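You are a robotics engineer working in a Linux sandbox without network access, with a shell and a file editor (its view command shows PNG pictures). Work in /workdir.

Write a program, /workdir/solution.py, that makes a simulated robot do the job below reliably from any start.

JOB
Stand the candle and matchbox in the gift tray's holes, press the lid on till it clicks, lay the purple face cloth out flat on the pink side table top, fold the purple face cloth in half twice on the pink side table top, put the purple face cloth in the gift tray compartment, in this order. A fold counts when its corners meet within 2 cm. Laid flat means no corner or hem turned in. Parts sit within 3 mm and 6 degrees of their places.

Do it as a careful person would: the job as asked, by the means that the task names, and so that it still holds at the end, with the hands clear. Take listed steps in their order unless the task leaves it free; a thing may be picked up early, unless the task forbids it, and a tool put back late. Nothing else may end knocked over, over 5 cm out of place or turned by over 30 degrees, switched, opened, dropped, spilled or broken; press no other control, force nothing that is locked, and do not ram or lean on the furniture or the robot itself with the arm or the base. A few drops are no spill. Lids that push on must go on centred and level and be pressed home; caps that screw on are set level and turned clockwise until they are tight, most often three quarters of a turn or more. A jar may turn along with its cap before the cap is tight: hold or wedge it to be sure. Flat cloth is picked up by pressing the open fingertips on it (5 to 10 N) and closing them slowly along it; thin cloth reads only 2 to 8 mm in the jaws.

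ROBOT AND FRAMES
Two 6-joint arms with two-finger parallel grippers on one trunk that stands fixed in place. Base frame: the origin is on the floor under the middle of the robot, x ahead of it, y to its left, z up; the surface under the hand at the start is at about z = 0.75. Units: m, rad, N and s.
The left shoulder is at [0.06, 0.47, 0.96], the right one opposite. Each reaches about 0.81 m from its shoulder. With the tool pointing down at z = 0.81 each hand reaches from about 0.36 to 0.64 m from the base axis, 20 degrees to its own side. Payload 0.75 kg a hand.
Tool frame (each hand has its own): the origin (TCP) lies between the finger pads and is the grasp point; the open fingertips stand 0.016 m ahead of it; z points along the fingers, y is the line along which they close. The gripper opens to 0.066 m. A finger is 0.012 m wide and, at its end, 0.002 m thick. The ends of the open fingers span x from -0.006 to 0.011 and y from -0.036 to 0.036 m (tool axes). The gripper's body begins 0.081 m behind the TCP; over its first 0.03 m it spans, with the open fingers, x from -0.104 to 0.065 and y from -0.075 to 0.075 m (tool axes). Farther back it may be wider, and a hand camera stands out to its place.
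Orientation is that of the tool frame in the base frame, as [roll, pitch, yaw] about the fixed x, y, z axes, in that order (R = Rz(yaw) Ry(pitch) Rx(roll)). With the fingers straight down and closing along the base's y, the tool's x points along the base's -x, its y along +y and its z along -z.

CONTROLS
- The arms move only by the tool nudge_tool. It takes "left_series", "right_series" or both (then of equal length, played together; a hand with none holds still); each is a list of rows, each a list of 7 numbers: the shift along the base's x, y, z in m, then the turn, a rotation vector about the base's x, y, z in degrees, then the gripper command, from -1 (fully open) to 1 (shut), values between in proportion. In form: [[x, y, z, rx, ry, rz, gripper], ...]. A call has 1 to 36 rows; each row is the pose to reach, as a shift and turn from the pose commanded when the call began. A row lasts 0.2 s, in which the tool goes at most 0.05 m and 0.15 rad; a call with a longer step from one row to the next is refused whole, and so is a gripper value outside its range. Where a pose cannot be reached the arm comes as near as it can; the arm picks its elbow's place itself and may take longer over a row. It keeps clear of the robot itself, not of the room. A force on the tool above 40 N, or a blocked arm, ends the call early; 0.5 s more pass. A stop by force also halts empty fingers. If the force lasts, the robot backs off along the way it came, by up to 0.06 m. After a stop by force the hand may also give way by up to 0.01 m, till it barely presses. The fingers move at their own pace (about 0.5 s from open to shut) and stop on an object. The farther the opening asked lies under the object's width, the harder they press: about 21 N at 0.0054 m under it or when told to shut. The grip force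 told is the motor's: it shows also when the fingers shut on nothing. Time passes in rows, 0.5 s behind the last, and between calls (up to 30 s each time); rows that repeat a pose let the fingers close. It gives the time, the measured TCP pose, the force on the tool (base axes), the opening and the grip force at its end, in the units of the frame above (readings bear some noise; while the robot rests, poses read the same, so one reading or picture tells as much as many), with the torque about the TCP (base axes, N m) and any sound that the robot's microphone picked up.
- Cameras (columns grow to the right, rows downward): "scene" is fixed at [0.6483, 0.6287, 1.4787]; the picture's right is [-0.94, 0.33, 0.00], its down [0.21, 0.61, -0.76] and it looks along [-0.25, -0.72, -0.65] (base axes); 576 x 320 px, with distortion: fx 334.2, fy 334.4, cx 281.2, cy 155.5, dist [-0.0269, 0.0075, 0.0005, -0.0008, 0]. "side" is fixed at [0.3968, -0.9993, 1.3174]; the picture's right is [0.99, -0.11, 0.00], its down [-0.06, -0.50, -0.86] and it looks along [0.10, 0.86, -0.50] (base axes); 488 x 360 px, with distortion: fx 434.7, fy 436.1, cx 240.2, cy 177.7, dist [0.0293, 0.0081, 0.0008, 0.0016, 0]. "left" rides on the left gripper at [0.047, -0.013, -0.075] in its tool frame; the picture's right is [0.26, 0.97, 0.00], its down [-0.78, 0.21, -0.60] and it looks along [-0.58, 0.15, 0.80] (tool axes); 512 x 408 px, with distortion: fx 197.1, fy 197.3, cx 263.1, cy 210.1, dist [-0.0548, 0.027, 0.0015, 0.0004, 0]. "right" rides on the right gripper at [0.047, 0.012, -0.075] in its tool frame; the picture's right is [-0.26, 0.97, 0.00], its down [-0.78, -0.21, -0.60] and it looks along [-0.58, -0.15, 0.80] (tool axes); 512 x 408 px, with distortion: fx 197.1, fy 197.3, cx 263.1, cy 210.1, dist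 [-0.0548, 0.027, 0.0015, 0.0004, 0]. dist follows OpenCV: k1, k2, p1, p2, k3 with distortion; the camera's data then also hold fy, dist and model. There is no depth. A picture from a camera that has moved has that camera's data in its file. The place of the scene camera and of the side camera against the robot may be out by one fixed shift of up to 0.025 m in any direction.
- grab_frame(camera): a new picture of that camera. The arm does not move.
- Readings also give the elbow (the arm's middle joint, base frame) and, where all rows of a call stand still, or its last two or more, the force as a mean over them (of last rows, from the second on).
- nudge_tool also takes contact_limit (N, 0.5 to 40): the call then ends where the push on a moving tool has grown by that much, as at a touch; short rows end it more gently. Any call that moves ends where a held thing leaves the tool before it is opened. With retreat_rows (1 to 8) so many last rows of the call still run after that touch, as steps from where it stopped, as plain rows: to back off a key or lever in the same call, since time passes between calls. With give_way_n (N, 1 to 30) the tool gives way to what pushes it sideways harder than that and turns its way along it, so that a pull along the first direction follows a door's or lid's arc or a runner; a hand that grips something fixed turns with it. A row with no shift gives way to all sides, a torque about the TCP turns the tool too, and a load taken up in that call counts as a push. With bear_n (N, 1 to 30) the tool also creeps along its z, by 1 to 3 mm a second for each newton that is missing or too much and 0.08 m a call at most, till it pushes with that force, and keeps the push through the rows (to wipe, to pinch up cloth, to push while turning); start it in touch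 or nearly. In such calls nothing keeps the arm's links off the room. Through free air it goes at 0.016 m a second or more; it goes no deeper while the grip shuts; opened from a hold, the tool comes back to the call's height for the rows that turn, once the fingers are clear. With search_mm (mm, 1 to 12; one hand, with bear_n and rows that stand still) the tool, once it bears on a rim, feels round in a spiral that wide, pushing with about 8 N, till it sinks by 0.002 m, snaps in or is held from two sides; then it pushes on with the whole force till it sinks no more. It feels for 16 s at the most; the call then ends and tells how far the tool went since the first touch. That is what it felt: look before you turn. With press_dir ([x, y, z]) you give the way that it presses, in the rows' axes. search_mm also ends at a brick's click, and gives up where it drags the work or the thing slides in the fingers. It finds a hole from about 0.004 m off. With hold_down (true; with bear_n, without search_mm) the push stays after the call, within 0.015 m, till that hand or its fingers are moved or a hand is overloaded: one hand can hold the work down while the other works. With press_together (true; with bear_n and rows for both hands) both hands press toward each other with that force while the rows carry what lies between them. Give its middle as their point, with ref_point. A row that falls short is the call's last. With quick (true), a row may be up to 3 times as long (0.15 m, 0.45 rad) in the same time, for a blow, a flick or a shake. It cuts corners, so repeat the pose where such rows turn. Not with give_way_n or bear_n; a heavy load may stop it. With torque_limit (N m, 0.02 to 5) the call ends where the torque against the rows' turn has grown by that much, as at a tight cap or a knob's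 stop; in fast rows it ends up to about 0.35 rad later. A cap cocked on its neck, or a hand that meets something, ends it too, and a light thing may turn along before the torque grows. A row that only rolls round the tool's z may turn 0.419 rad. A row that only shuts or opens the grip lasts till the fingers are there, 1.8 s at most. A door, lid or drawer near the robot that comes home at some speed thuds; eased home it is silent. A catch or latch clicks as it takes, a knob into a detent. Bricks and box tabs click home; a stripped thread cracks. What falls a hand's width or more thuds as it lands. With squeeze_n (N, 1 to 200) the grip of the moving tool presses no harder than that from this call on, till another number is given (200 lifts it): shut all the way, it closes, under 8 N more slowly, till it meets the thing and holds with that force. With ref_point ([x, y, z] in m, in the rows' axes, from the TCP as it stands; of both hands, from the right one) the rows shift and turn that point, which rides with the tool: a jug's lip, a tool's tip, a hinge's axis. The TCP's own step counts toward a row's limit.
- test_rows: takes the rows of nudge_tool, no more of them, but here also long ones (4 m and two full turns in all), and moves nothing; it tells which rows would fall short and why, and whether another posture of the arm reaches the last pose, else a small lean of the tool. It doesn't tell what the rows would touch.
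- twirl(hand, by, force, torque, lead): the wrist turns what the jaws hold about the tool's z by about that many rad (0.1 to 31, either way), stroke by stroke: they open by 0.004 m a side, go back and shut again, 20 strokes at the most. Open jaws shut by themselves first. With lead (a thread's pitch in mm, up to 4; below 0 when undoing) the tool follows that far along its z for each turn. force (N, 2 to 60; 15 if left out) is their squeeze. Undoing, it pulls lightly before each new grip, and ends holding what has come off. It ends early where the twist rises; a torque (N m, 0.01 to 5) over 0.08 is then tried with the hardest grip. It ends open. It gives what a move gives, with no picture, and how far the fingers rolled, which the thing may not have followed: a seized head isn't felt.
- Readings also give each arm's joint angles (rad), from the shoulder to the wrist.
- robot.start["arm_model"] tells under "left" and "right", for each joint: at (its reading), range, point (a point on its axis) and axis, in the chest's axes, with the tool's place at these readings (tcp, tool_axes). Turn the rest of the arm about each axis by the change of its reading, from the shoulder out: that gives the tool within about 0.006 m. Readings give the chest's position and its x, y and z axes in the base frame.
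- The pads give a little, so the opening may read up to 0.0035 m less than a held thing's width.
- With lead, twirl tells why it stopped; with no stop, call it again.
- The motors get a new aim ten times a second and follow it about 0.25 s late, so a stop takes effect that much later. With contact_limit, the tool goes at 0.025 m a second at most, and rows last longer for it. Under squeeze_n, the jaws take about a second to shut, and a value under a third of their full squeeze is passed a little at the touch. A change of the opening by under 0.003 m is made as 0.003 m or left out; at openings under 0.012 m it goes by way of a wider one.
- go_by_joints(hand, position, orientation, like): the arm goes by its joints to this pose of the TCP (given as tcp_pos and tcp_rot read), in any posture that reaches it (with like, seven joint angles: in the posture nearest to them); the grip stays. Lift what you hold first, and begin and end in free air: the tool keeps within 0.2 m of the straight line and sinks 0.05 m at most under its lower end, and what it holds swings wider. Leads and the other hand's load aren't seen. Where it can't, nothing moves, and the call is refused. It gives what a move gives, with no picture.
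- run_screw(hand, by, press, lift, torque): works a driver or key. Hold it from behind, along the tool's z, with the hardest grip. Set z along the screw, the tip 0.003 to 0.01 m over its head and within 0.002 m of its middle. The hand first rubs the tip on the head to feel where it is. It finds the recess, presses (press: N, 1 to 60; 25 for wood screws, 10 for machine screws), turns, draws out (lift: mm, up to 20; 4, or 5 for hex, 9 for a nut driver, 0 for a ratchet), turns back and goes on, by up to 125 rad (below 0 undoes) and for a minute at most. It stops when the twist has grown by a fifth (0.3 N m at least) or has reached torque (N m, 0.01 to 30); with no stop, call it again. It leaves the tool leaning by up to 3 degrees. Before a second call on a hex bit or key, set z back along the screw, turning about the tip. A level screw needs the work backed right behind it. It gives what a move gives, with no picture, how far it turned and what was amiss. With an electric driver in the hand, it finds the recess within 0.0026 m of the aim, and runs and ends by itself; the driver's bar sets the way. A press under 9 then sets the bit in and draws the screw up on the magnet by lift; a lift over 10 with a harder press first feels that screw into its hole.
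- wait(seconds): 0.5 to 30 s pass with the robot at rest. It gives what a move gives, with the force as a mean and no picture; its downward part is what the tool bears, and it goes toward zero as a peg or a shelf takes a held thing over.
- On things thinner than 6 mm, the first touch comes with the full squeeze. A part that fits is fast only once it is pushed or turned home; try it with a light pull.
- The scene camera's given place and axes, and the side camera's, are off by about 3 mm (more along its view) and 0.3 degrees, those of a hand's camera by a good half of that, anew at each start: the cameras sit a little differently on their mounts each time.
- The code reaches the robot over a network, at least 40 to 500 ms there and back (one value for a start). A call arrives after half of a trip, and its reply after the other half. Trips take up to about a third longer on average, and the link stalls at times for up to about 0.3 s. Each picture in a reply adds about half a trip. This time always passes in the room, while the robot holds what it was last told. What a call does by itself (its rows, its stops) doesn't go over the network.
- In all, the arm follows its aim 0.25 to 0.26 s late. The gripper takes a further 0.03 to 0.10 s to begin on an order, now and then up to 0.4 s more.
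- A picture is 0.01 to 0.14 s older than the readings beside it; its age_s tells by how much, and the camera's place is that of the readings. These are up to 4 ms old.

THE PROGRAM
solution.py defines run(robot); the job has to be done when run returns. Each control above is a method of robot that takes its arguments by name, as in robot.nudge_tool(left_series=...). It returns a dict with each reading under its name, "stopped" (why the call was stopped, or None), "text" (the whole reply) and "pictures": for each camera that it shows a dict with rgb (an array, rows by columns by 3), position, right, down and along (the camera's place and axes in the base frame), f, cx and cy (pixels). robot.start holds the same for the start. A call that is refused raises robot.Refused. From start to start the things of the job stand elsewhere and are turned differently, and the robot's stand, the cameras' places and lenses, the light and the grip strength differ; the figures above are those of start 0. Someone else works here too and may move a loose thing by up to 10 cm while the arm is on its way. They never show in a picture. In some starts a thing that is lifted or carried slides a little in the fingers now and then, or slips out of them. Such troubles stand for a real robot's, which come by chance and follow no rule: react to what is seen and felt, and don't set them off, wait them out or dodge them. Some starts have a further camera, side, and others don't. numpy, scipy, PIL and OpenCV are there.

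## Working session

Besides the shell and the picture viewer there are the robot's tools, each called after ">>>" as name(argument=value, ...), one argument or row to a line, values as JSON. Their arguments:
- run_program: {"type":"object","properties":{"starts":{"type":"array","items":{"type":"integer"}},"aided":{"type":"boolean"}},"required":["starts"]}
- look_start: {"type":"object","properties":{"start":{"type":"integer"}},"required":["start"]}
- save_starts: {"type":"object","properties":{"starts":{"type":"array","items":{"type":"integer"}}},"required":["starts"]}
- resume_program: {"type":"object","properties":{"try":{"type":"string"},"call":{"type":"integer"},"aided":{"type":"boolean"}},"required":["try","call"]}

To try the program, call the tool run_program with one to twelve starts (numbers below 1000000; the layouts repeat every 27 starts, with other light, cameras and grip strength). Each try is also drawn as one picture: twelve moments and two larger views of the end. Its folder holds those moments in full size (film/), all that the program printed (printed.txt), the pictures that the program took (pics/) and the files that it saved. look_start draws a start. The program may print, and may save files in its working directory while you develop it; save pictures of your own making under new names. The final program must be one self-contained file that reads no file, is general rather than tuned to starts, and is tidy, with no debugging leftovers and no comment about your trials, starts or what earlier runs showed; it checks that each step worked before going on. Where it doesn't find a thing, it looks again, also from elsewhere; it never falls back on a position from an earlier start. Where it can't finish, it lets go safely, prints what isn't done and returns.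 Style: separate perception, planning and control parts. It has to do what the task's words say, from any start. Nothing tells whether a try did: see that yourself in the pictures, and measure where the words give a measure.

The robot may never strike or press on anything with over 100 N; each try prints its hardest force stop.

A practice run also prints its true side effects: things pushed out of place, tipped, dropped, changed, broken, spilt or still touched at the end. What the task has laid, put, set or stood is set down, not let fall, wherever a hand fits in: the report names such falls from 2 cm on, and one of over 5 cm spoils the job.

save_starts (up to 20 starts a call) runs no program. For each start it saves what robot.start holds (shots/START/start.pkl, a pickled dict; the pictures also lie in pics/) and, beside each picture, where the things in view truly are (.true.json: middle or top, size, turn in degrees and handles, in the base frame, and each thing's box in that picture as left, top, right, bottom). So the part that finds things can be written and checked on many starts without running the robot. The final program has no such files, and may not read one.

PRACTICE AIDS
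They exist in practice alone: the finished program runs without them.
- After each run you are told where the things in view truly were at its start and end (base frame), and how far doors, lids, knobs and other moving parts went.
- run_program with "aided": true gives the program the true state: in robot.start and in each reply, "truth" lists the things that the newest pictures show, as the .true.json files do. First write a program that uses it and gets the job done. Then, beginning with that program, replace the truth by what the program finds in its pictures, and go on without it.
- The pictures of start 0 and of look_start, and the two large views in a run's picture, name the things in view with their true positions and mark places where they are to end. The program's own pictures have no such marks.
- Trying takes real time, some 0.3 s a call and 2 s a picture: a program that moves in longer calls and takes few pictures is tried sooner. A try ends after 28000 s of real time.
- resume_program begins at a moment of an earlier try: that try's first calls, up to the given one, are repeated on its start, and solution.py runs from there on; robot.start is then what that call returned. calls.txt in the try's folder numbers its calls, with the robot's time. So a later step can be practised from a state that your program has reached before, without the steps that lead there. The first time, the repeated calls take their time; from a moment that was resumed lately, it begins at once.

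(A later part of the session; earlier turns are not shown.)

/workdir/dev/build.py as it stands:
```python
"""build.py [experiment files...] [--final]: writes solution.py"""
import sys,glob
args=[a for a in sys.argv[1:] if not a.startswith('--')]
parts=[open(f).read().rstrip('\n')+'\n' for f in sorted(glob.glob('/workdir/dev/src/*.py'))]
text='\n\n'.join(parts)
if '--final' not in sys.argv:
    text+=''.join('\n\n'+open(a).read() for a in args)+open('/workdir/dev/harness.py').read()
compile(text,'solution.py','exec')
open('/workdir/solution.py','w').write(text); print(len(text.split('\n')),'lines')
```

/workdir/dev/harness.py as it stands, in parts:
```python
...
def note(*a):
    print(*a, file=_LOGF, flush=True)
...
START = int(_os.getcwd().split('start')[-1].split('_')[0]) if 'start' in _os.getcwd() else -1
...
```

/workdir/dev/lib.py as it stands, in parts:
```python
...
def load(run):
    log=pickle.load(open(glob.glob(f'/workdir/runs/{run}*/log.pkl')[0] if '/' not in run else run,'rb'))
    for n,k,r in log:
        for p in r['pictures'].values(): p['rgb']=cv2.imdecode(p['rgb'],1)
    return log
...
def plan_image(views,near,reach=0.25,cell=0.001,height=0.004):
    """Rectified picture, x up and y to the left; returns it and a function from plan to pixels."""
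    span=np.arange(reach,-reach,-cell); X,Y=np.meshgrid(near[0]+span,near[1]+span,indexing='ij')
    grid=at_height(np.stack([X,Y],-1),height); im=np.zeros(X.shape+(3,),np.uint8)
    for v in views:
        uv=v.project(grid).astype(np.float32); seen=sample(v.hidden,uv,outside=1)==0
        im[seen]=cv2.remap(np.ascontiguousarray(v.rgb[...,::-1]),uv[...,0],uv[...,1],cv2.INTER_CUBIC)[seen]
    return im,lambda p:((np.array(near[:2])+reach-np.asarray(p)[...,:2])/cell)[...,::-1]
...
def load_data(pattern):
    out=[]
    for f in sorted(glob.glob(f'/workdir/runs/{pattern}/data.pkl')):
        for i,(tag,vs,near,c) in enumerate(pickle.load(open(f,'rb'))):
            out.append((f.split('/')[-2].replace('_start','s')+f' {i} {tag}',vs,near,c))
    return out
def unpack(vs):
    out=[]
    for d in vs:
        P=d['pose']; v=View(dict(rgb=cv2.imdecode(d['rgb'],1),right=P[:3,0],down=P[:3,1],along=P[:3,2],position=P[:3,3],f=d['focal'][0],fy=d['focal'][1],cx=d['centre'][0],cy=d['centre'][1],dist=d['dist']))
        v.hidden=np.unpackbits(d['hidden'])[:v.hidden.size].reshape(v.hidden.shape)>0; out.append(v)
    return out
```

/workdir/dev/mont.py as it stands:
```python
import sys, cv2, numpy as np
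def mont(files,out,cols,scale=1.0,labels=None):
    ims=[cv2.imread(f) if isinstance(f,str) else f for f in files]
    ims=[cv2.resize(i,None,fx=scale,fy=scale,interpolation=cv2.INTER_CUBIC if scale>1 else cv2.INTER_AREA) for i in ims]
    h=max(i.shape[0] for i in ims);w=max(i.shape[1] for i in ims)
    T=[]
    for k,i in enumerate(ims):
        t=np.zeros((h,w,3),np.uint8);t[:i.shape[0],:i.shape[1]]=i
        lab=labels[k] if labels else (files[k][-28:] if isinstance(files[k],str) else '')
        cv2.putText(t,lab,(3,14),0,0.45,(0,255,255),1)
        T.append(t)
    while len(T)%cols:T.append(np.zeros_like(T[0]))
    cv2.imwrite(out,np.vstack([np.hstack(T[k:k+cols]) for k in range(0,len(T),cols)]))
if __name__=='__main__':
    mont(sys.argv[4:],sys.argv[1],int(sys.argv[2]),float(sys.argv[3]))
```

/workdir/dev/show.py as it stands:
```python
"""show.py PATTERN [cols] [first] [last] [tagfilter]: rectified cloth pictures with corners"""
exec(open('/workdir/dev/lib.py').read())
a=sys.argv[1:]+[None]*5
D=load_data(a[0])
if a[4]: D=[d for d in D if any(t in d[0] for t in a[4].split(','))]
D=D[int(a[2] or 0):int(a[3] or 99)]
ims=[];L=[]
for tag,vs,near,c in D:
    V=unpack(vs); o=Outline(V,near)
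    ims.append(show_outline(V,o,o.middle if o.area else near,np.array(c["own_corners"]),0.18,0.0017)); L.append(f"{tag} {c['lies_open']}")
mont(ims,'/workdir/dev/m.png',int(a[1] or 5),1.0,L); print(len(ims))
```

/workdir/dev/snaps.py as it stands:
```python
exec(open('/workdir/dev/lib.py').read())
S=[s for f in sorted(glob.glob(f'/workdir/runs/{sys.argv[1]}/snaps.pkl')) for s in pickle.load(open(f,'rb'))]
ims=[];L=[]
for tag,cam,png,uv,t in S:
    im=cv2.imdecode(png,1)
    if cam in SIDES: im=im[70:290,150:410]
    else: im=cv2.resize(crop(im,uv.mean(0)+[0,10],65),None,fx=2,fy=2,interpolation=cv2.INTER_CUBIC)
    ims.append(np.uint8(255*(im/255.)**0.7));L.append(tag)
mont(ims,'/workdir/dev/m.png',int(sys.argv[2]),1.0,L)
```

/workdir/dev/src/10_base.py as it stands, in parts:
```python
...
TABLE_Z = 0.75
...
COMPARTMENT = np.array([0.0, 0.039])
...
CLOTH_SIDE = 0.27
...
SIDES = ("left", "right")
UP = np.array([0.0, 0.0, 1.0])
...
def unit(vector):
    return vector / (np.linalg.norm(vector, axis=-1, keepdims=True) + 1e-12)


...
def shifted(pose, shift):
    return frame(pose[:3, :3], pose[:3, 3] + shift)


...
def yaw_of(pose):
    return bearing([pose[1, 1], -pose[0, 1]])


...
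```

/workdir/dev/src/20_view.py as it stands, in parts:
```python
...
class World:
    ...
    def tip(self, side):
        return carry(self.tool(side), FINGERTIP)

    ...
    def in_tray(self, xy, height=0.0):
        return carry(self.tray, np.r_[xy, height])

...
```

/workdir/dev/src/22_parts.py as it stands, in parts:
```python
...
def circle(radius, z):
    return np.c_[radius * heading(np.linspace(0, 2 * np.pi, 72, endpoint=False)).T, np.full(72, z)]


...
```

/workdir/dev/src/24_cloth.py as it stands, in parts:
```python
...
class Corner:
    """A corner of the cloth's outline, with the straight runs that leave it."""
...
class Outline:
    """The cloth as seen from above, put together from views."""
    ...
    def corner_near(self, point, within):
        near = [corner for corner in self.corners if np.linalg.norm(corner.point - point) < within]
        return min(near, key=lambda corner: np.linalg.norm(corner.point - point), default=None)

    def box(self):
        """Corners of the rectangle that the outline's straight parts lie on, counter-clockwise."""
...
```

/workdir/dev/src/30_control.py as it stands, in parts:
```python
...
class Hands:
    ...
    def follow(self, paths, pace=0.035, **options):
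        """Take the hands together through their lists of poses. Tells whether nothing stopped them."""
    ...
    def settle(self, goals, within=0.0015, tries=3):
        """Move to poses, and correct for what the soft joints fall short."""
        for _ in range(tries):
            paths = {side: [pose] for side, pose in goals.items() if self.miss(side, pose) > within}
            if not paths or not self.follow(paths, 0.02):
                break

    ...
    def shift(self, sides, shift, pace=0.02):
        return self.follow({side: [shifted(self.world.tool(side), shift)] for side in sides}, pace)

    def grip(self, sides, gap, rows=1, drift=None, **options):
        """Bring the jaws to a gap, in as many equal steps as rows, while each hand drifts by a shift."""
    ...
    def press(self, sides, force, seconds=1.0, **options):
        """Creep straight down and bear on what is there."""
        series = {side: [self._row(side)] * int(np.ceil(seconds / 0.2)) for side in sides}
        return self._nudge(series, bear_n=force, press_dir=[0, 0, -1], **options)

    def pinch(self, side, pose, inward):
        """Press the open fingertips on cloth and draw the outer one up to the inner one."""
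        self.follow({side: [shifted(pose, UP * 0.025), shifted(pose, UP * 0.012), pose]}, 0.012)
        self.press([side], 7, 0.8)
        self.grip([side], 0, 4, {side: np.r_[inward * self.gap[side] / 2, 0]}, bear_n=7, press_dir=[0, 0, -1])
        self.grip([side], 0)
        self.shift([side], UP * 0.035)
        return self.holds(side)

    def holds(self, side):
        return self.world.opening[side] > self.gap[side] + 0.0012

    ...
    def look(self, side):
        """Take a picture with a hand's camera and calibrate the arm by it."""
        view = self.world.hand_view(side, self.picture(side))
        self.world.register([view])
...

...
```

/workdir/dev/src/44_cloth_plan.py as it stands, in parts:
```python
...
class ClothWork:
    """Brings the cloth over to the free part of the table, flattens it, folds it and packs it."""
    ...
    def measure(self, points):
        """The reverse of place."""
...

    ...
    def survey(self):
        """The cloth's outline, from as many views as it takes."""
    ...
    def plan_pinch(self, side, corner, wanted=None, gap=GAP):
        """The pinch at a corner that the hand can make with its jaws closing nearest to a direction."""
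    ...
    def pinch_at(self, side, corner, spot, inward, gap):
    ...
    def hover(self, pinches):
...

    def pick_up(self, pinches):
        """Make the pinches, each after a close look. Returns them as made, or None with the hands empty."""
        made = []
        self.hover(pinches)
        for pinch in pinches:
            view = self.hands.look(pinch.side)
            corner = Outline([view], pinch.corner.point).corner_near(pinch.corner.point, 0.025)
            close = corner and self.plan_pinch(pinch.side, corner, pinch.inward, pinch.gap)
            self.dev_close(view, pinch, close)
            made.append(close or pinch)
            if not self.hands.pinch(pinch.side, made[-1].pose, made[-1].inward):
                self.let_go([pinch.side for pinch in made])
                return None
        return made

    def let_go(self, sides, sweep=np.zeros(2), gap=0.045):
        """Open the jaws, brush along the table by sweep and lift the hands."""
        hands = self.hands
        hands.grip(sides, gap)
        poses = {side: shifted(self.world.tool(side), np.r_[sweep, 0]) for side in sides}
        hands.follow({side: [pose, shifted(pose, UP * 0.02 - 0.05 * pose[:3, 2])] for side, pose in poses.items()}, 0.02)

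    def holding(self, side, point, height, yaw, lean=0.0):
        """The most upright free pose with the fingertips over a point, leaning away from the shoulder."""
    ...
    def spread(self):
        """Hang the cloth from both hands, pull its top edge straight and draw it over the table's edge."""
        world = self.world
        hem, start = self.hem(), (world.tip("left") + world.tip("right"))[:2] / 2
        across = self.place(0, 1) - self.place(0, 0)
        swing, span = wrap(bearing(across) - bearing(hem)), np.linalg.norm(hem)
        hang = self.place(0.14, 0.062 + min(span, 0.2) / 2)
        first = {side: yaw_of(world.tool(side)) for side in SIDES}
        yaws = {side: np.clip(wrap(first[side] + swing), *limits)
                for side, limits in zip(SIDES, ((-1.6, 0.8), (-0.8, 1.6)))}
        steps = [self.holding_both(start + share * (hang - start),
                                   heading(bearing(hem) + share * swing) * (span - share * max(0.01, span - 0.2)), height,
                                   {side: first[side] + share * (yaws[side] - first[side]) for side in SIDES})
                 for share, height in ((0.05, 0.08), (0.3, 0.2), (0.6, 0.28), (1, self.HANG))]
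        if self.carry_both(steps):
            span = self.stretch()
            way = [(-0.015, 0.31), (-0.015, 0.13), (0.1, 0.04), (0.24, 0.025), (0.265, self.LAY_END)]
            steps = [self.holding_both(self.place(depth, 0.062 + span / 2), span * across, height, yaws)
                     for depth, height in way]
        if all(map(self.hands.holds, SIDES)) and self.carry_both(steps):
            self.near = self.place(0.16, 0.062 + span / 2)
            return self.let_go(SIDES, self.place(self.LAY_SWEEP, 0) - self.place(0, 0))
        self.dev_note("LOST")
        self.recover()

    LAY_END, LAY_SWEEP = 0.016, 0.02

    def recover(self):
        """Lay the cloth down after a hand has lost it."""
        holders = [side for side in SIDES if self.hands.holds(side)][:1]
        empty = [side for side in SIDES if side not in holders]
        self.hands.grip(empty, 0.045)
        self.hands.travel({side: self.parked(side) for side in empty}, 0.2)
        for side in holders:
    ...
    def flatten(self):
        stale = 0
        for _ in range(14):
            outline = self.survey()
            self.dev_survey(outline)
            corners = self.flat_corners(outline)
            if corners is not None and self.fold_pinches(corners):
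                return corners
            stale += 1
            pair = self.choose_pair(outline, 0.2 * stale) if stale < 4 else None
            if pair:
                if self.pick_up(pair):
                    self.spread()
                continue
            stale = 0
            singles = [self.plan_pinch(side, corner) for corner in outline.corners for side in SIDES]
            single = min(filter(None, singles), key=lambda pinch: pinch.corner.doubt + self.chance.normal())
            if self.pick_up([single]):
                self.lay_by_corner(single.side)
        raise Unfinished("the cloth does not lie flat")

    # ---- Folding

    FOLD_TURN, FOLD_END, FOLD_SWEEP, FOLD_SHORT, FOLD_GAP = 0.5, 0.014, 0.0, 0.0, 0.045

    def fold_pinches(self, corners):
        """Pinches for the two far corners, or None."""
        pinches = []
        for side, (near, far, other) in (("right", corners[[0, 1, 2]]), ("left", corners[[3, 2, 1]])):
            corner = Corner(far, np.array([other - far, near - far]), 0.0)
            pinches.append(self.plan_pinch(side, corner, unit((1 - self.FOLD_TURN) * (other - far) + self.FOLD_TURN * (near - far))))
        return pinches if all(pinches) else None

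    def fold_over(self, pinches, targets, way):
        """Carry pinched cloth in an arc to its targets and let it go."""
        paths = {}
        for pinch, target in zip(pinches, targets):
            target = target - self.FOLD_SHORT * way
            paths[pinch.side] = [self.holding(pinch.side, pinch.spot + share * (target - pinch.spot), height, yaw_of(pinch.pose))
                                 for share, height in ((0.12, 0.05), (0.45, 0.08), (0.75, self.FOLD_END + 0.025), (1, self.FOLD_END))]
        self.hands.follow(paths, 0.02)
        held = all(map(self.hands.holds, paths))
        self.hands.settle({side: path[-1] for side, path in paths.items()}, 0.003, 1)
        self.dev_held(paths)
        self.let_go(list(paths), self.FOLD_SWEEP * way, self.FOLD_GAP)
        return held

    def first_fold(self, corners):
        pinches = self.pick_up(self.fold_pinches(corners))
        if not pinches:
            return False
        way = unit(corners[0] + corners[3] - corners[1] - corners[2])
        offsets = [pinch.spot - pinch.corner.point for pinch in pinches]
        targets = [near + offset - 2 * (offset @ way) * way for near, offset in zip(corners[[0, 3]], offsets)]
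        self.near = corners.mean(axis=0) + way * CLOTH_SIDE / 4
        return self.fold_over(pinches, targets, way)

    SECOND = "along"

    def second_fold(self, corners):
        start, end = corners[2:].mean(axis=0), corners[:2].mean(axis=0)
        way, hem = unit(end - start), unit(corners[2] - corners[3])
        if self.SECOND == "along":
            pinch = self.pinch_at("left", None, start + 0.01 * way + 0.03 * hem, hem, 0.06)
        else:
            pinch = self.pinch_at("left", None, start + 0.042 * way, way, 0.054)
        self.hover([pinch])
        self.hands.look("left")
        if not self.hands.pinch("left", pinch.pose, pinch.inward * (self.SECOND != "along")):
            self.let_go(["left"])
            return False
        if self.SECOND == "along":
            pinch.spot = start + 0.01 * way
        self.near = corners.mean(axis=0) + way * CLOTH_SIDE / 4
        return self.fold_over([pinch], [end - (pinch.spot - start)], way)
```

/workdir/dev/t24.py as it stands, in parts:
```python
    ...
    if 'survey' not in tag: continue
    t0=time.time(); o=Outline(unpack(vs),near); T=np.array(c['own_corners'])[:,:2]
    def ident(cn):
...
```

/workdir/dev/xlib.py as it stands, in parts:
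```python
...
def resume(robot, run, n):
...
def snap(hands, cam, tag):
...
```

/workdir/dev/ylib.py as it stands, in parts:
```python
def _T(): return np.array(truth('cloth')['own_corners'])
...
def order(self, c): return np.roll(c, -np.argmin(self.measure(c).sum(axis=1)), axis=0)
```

View /workdir/dev/m.png

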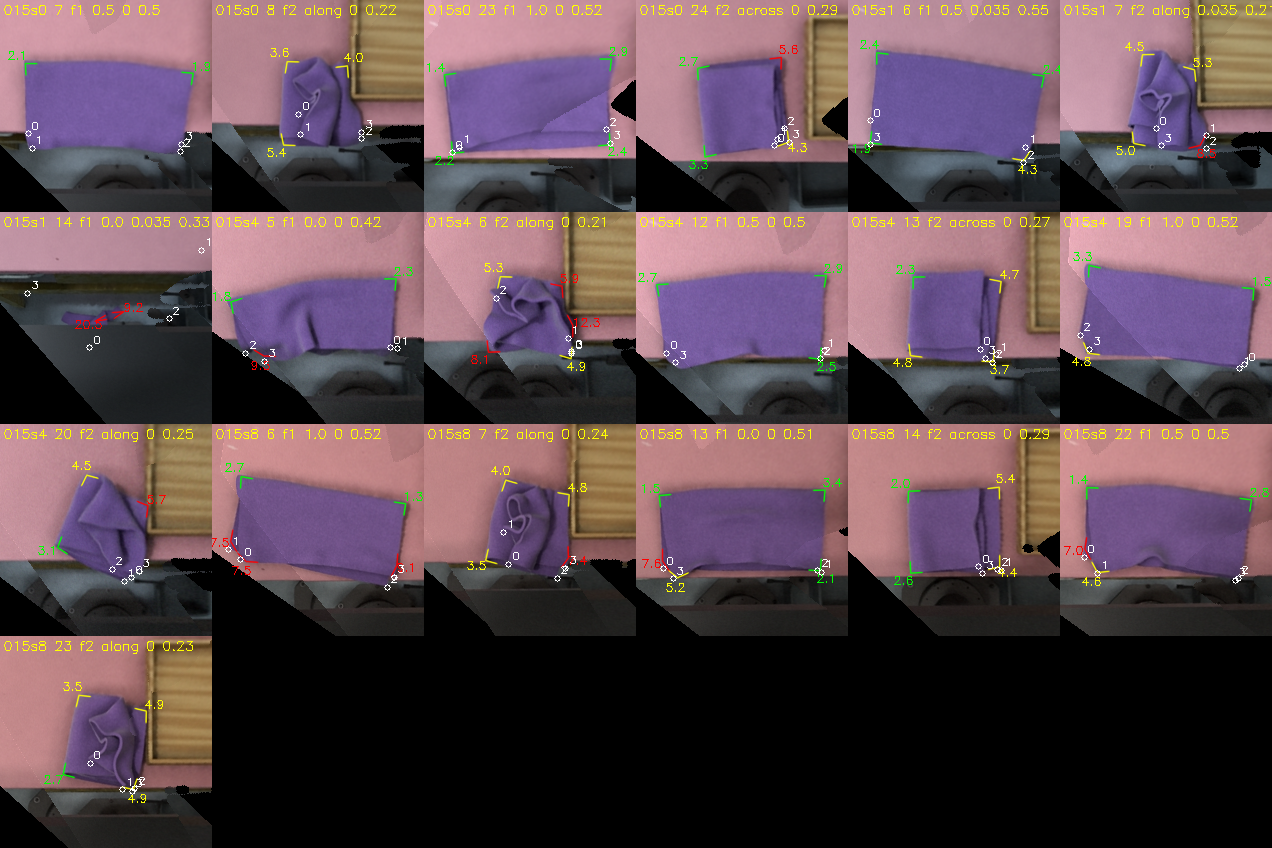

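```bash
cd /workdir; python3 - <<'E'
p='dev/src/30_control.py'; s=open(p).read()
a=s.index('    def pinch(self'); b=s.index('    def holds(')
s=s[:a]+'''    def touch(self, poses, force):
        """Come down gently to poses just over a surface, and bear on it."""
        self.follow({side: [shifted(pose, UP * rise) for rise in (0.025, 0.012, 0)] for side, pose in poses.items()}, 0.012)
        self.press(list(poses), force, 0.8)

    def slide_jaws(self, still, gap, force):
        """Shut or open the jaws while they bear down, so that the finger that lies a given way stays put."""
        drift = {side: np.r_[way * (self.gap[side] - gap) / 2, 0] for side, way in still.items()}
        self.grip(list(still), gap, 4, drift, bear_n=force, press_dir=[0, 0, -1])
        self.grip(list(still), gap)

'''+s[b:]
open(p,'w').write(s)

p='dev/src/44_cloth_plan.py'; s=open(p).read()
a=s.index('    def pick_up(self'); b=s.index('    def let_go(')
s=s[:a]+'''    def look_closely(self, pinch):
        """The pinch, planned anew from the hand's own picture of its corner."""
        view = self.hands.look(pinch.side)
        corner = Outline([view], pinch.corner.point).corner_near(pinch.corner.point, 0.025)
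        close = corner and self.plan_pinch(pinch.side, corner, pinch.inward, pinch.gap)
        self.dev_close(view, pinch, close)
        return close or pinch

    def pick_up(self, pinches):
        """Make the pinches, and note where the inner fingers came down. If one fails, all let go."""
        hands, sides = self.hands, [pinch.side for pinch in pinches]
        hands.touch({pinch.side: pinch.pose for pinch in pinches}, 7)
        for pinch in pinches:
            planned = pinch.spot
            pinch.spot = self.world.tip(pinch.side)[:2] + pinch.inward * pinch.gap / 2
            self.dev_note("TOUCH", pinch.side, np.round((pinch.spot - planned) * 1e3), round((self.world.tip(pinch.side)[2] - TABLE_Z) * 1e3))
        hands.slide_jaws({pinch.side: pinch.inward for pinch in pinches}, 0, 7)
        self.dev_stage("shut")
        hands.shift(sides, UP * 0.035)
        if not all(map(hands.holds, sides)):
            self.let_go(sides)
            return False
        return True

    def pick_up_corners(self, pinches):
        self.hover(pinches)
        return self.pick_up([self.look_closely(pinch) for pinch in pinches])

'''+s[b:]
s=s.replace("if self.pick_up(pair):","if self.pick_up_corners(pair):").replace("if self.pick_up([single]):","if self.pick_up_corners([single]):")
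a=s.index('    # ---- Folding')
s=s[:a]+'''    # ---- Folding

    FOLD_SHORT, FOLD_ARC, FOLD_PIN = 0.0, 1.0, 4

    def fold_pinches(self, corners):
        """Pinches for the two near corners, closing along the sides, or None."""
        pinches = []
        for side, (near, far, other) in (("right", corners[[0, 1, 3]]), ("left", corners[[3, 2, 0]])):
            pinches.append(self.plan_pinch(side, Corner(near, np.array([other - near, far - near]), 0.0), far - near))
        return pinches if all(pinches) else None

    def arc(self, pinches, ends, steps):
        """Carry pinched cloth through shares of the way to its ends, at given heights."""
        paths = {pinch.side: [self.holding(pinch.side, pinch.spot + share * (end - pinch.spot), height, yaw_of(pinch.pose))
                              for share, height in steps] for pinch, end in zip(pinches, ends)}
        self.hands.follow(paths, 0.02)
        return {side: path[-1] for side, path in paths.items()}

    def fold_over(self, pinches, ends, way, look_again):
        """Fold pinched cloth over, aim anew when it is nearly there, and pin it while the jaws open."""
        hands, sides = self.hands, [pinch.side for pinch in pinches]
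        self.arc(pinches, ends, [(0.12, 0.06 * self.FOLD_ARC), (0.45, 0.11 * self.FOLD_ARC), (0.78, 0.07 * self.FOLD_ARC)])
        ends = look_again(ends)
        self.dev_stage("mid")
        hands.settle(self.arc(pinches, ends, [(0.93, 0.038), (1, 0.02)]), 0.003, 1)
        held = all(map(hands.holds, sides))
        self.dev_stage("low", ends)
        hands.press(sides, self.FOLD_PIN, 1.2)
        self.dev_stage("pinned", ends)
        hands.slide_jaws({side: -way for side in sides}, 0.062, self.FOLD_PIN)
        self.dev_stage("open")
        hands.shift(sides, UP * 0.07)
        return held

    def first_fold(self, corners):
        pinches = self.fold_pinches(corners)
        self.hover(pinches)
        pinches = [self.look_closely(pinch) for pinch in pinches]
        if not self.pick_up(pinches):
            return False
        way = unit(corners[1] + corners[2] - corners[0] - corners[3])
        offsets = np.array([pinch.spot - pinch.corner.point for pinch in pinches])
        offsets -= np.outer(2 * offsets @ way + self.FOLD_SHORT, way)
        self.dev_note("OFFSETS", np.round(offsets * 1e3).ravel())

        def look_again(ends):
            seen = [Outline([self.hands.look(pinch.side)], end).corner_near(end - offset, 0.03)
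                    for pinch, end, offset in zip(pinches, ends, offsets)]
            self.dev_note("AGAIN", [corner and np.round((corner.point + offset - end) * 1e3) for corner, end, offset in zip(seen, ends, offsets)])
            return [corner.point + offset if corner else end for corner, end, offset in zip(seen, ends, offsets)]

        self.near = corners.mean(axis=0) + way * CLOTH_SIDE / 4
        return self.fold_over(pinches, corners[1:3] + offsets, way, look_again)

    def second_fold(self, corners):
        start, end = corners[2:].mean(axis=0), corners[:2].mean(axis=0)
        way = unit(end - start)
        pinch = self.pinch_at("left", None, start + 0.044 * way, way, 0.056)
        self.hover([pinch])
        self.hands.look("left")
        if not self.pick_up([pinch]):
            return False
        offset = pinch.spot - start
        offset -= (2 * offset @ way + self.FOLD_SHORT) * way
        self.near = corners.mean(axis=0) + way * CLOTH_SIDE / 4
        return self.fold_over([pinch], [end + offset], way, lambda ends: ends)

    def pack(self, corners):
        hands, world = self.hands, self.world
        spine, edge = corners[2:].mean(axis=0), corners[:2].mean(axis=0)
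        way = unit(edge - spine)
        pinch = self.pinch_at("left", None, spine + 0.04 * way, way, 0.056)
        self.hover([pinch])
        hands.look("left")
        if not self.pick_up([pinch]):
            return False
        self.dev_stage("lifted")
        goal = world.in_tray(COMPARTMENT)[:2] - way * (np.linalg.norm(edge - spine) / 2 - 0.035)
        at = lambda point, height: self.holding("left", point, height, yaw_of(pinch.pose))
        hands.follow({"left": [at(pinch.spot + 0.03 * way, 0.1), at(pinch.spot + 0.06 * way, 0.17)]}, 0.02)
        self.dev_stage("high")
        hands.follow({"left": [at(goal + 0.06 * way, 0.17), at(goal + 0.06 * way, 0.12)]}, 0.02)
        self.dev_stage("over")
        hands.follow({"left": [at(goal + 0.02 * way, 0.07), at(goal, 0.03), at(goal, 0.015)]}, 0.015)
        self.dev_stage("down")
        self.let_go(["left"], gap=0.05)
        self.near = goal
        return True
'''
s=s.replace("(0.24, 0.025), (0.265, self.LAY_END)","(0.25, 0.025), (0.28, self.LAY_END)").replace("LAY_END, LAY_SWEEP = 0.016, 0.02","LAY_END, LAY_SWEEP = 0.016, 0.01")
open(p,'w').write(s)
E
cat >> dev/ylib.py <<'E'
def _stage(self, tag, ends=None):
    if not getattr(self, 'snapping', 0): return
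    snap(self.hands, getattr(self, 'snapcam', 'scene'), f'{START} {tag}')
    T = self.measure(_T()[self.idx, :2]); z = _T()[self.idx, 2] - 0.75
    tips = [np.r_[self.measure(self.world.tip(s)[:2]), self.world.tip(s)[2] - 0.75] for s in SIDES[::-1]]
    note('STAGE', tag, 'corners', *np.int32(np.c_[T, z] * 1e3), 'tips', *np.int32(np.array(tips) * 1e3), np.round([self.world.opening[s] * 1e3 for s in SIDES[::-1]], 1), '' if ends is None else np.int32(self.measure(np.array(ends)) * 1e3).ravel())
ClothWork.dev_stage = _stage
E
cat > dev/e8.py <<'E'
def run(robot):
    w, hands = resume(robot, '015_start4', 79); cw = ClothWork(hands); cw.near = _T()[:, :2].mean(0)
    o = cw.survey(); corners = order(cw, o.box()); T0 = _T(); cw.idx = [np.argmin(np.linalg.norm(T0[:, :2] - c, axis=1)) for c in corners]
    cw.snapping = 1; cw.dev_stage('flat')
    note(cw.first_fold(corners)); o = cw.survey(); cw.dev_survey(o, 'f1'); cw.dev_stage('f1')
    note(cw.second_fold(order(cw, o.box()))); o = cw.survey(); cw.dev_survey(o, 'f2'); cw.dev_stage('f2')
    note(cw.pack(order(cw, o.box()))); o = cw.survey(); cw.dev_survey(o, 'packed'); cw.dev_stage('packed')
E
python3 dev/build.py dev/xlib.py dev/ylib.py dev/e8.py; sed -n 79,82p runs/015_start4/calls.txt | cut -c1-100
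```

```text
1517 lines
79 133.1 s grab_frame
80 136.9 s nudge_tool
81 137.0 s grab_frame
82 139.4 s nudge_tool
```

>>> resume_program(
  try="015_start4",
  call=79,
  aided=true,
)

```text
start 4: the program ran to its end; ended at 220 s after 76 calls; force stops 0; side effects: none; picture: runs/016_start4/film.png
truly, at the start (base frame, m): lavender tin candle middle [0.646, -0.11, 0.776], turned 77.0 degrees; teal matchbox middle [0.366, -0.434, 0.768], turned -150.0 degrees; gold tin lid middle [0.599, -0.24, 0.758], turned -166.0 degrees; purple face cloth middle [0.55, -0.515, 0.772], its own corners [[0.561, -0.436, 0.757], [0.497, -0.514, 0.753], [0.554, -0.656, 0.753], [0.638, -0.444, 0.755]], 33% lying open; pink side table top top [0.533, -0.058, 0.75], turned -90.0 degrees; gift tray compartment top [0.412, -0.141, 0.755], turned -90.0 degrees; wooden gift tray middle [0.412, -0.18, 0.762], turned -90.0 degrees; toy frog middle [0.702, 0.053, 0.814], turned -104.0 degrees; toy mouse middle [0.708, 0.104, 0.803], turned -104.0 degrees; toy duck middle [0.71, 0.138, 0.792], turned -98.0 degrees; toy crab middle [0.698, 0.176, 0.797], turned -98.0 degrees; toy owl middle [0.762, 0.051, 0.846], turned -104.0 degrees; toy pig middle [0.761, 0.099, 0.847], turned -104.0 degrees; toy lamb middle [0.698, 0.212, 0.796], turned -98.0 degrees; clear display stand middle [0.734, 0.126, 0.783], turned -90.0 degrees; pink bauble middle [0.655, 0.28, 0.785], turned -90.0 degrees
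truly, at the end (base frame, m): lavender tin candle middle [0.646, -0.11, 0.776], turned 77.0 degrees; teal matchbox middle [0.366, -0.434, 0.768], turned -150.0 degrees; gold tin lid middle [0.599, -0.24, 0.758], turned -166.0 degrees; purple face cloth middle [0.409, -0.156, 0.772], its own corners [[0.492, -0.157, 0.758], [0.487, -0.191, 0.762], [0.468, -0.223, 0.764], [0.497, -0.177, 0.771]], 26% lying open; pink side table top top [0.533, -0.058, 0.75], turned -90.0 degrees; gift tray compartment top [0.413, -0.144, 0.755], turned -90.0 degrees; wooden gift tray middle [0.413, -0.183, 0.762], turned -90.0 degrees; toy frog middle [0.702, 0.053, 0.814], turned -104.0 degrees
truly, parts that move: clear craft case lid turns from 0 (shut) to 170 (open) degrees: -0 at the start, -0 to -0 on the way, -0 at the end; bright pink case lid turns from 0 (shut) to 170 (open) degrees: 0 at the start, 0 to 0 on the way, 0 at the end; pale pink case lid turns from 0 (shut) to 170 (open) degrees: 0 at the start, 0 to 0 on the way, 0 at the end; pink table drawer slides from 0 (shut) to 210 (open) mm: 0 at the start, 0 to 0 on the way, 0 at the end
calls 76 real 163
```

```bash
cd /workdir; grep -vE "^  #|^calib|^orient|^\[" runs/016_start4/trace.txt | sed 's/array//g; s/np.float64//g; s/\. / /g; s/  */ /g' | cut -c1-220; python3 dev/snaps.py '016*' 5
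```

```text
STAGE flat corners [-14 54 0] [261 34 5] [280 301 3] [ 6 329 8] tips [ 97 -175 199] [-12 134 265] [45.2 66 ] 
CLOSE right corner 1 [ 4 -2.] None lean 0.48 yaw 118
CLOSE left corner 2 [ 5 -5.] None lean 0.28 yaw -94
TOUCH right [3 6.] 13
TOUCH left [ 3 -1.] 6
STAGE shut corners [ 0 80 3] [250 33 5] [268 305 3] [ 37 317 15] tips [ 8 87 13] [ 32 324 6] [5 2.6] 
OFFSETS [-32 29 -42 -4.]
AGAIN [([-2., -3.]), ([-6., -6.])]
STAGE mid corners [175 63 44] [249 33 5] [270 304 3] [191 308 72] tips [182 65 61] [187 318 63] [4.6 2.6] 
STAGE low corners [210 61 10] [253 31 6] [271 304 3] [232 291 27] tips [221 65 18] [229 300 18] [5 2.6] [222 66 227 303]
STAGE pinned corners [211 60 8] [253 31 6] [272 303 3] [234 291 17] tips [222 66 15] [231 300 8] [5 2.6] [222 66 227 303]
STAGE open corners [206 53 5] [248 26 7] [276 299 3] [248 288 9] tips [240 71 23] [261 295 7] [61.7 62 ] 
True
SURVEY f1 2 0.54 0.784 [250 28 251 45 249 290 275 301.]
STAGE f1 corners [251 44 17] [250 27 6] [274 300 3] [248 289 11] tips [ 108 -166 226] [183 86 250] [61.7 65.7] 
TOUCH left [-3 2.] 9
STAGE shut corners [251 56 17] [251 38 5] [265 308 3] [243 293 23] tips [ 99 -171 200] [191 280 8] [61.7 8.9] 
STAGE mid corners [251 56 17] [251 38 5] [255 146 52] [237 104 76] tips [ 99 -171 200] [182 120 64] [61.7 7.6] 
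STAGE low corners [252 47 17] [252 30 6] [253 108 36] [234 50 37] tips [ 99 -171 200] [184 76 18] [61.7 7.6] [182 76]
STAGE pinned corners [253 45 17] [254 27 5] [252 106 36] [235 47 36] tips [ 99 -171 200] [186 72 16] [61.7 7.6] [182 76]
STAGE open corners [254 45 10] [252 29 5] [268 53 18] [233 31 19] tips [ 99 -171 200] [184 49 16] [61.7 61.7] 
True
SURVEY f2 1 0.28 0.793 [253 30 254 46 233 31 269 55.]
STAGE f2 corners [254 46 9] [252 30 4] [269 55 17] [232 31 18] tips [ 100 -169 197] [152 132 340] [61.7 65.7] 
TOUCH left [ 2 -2.] 12
STAGE shut corners [252 38 10] [250 23 4] [269 47 16] [229 25 19] tips [ 99 -170 200] [195 138 13] [61.7 9.9] 
STAGE lifted corners [252 41 9] [251 26 4] [269 51 17] [231 27 19] tips [ 99 -170 200] [189 136 33] [61.7 8.6] 
STAGE high corners [269 55 56] [268 94 38] [280 55 86] [249 53 48] tips [ 99 -170 200] [191 67 161] [61.7 8.6] 
STAGE over corners [ 218 -123 14] [194 -85 8] [ 221 -119 50] [ 202 -142 12] tips [ 99 -170 201] [ 143 -124 120] [61.7 8.6] 
STAGE down corners [ 218 -135 12] [ 220 -100 8] [ 227 -119 21] [ 201 -168 13] tips [ 99 -170 201] [140 -68 23] [61.7 8.6] 
True
SURVEY packed 1 0.26 0.796 [ 222 -119 217 -153 198 -185 227 -139.]
STAGE packed corners [ 216 -152 12] [ 222 -118 8] [ 227 -138 21] [ 197 -184 14] tips [ 100 -167 198] [ 86 19 322] [61.7 66 ] 
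```

View /workdir/dev/m.png

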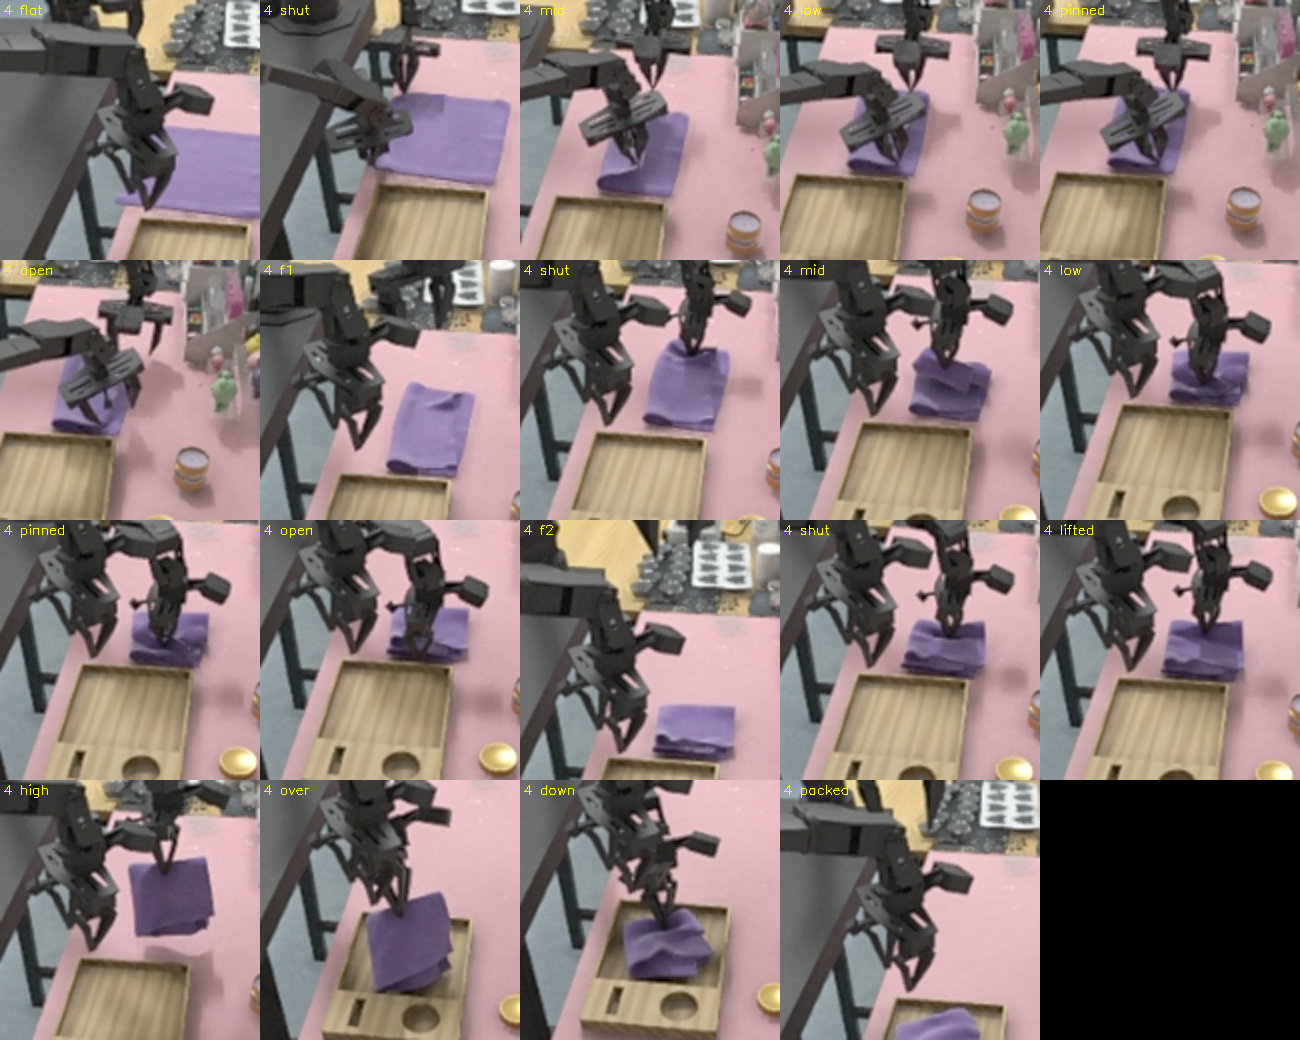

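```bash
cd /workdir; cat > dev/big.py <<'E'
"""big.py PATTERN cols reach cell [first last filter]: enlarged rectified pictures with true corners"""
exec(open('/workdir/dev/lib.py').read())
a=sys.argv[1:]+[None]*5
D=load_data(a[0])
if a[6]: D=[d for d in D if any(t in d[0] for t in a[6].split(','))]
D=D[int(a[4] or 0):int(a[5] or 99)]
ims=[];L=[]
for tag,vs,near,c in D:
    V=unpack(vs); o=Outline(V,near); im,f=plan_image(V[::-1],o.middle if o.area else near,float(a[2]),float(a[3]))
    im=np.uint8(np.clip(im*(125/np.median(im[im.shape[0]//3:-im.shape[0]//3,im.shape[1]//3:-im.shape[1]//3].mean(2))),0,255))
    for k,p in enumerate(c['own_corners']): cv2.circle(im,tuple(np.int32(np.round(f(p)))),2,(255,255,255),1); cv2.putText(im,str(k),tuple(np.int32(f(p))+[4,-4]),0,0.35,(255,255,255),1)
    ims.append(im); L.append(tag)
mont(ims,'/workdir/dev/m.png',int(a[1]),1.0,L); print(len(ims))
E
python3 dev/big.py '016*' 3 0.16 0.0009; python3 - <<'E'
exec(open('/workdir/dev/lib.py').read())
log=load('016_start4'); ims=[cv2.imread('/workdir/dev/m.png')]
P=[(i,np.ascontiguousarray(r['pictures'][k['camera']]['rgb'][...,::-1])) for i,(n,k,r) in enumerate(log) if n=='grab_frame' and k['camera'] in SIDES]
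print([i for i,_ in P])
row=np.hstack([cv2.resize(p[:300],(356,208),interpolation=cv2.INTER_AREA) for i,p in P[3:9]]); W=ims[0].shape[1]
rows=[cv2.resize(r,(W,208)) for r in np.split(row,2,axis=1)]
cv2.imwrite('/workdir/dev/m.png',np.vstack(ims+rows))
E
```

```text
3
[2, 4, 6, 9, 10, 18, 19, 31, 33, 36, 55, 58, 75]
```

View /workdir/dev/m.png

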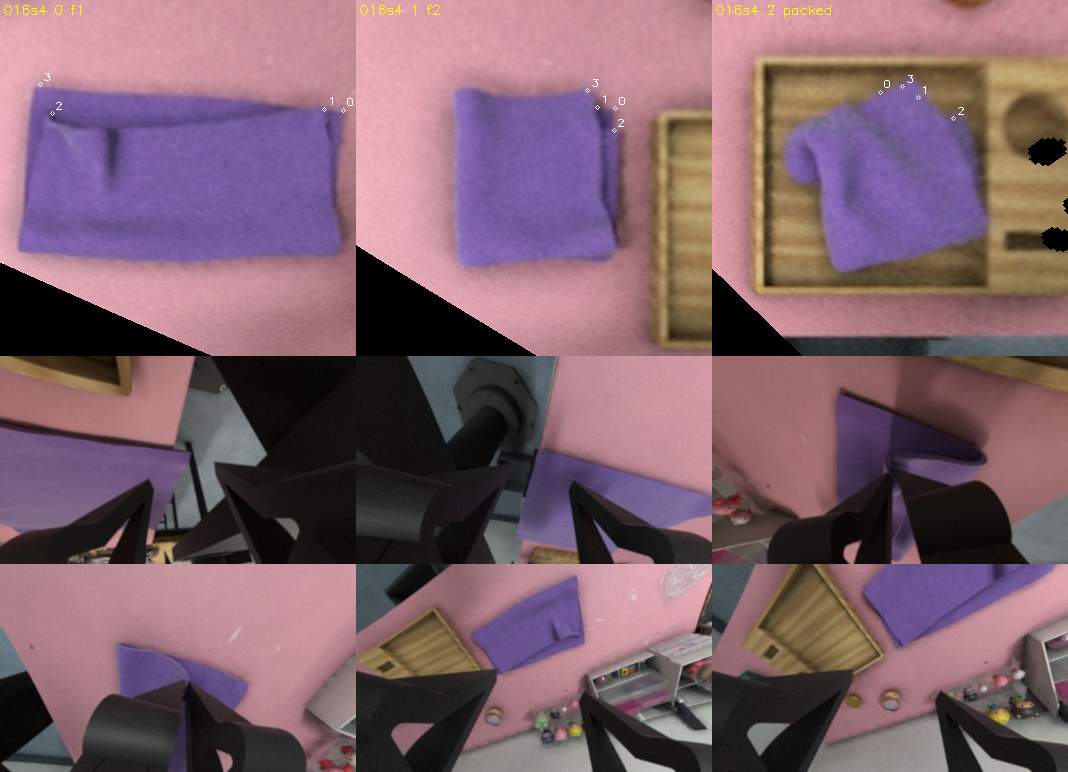

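```bash
cd /workdir; python3 dev/show.py '015_start[23]' 7 0 28
```

```text
28
```

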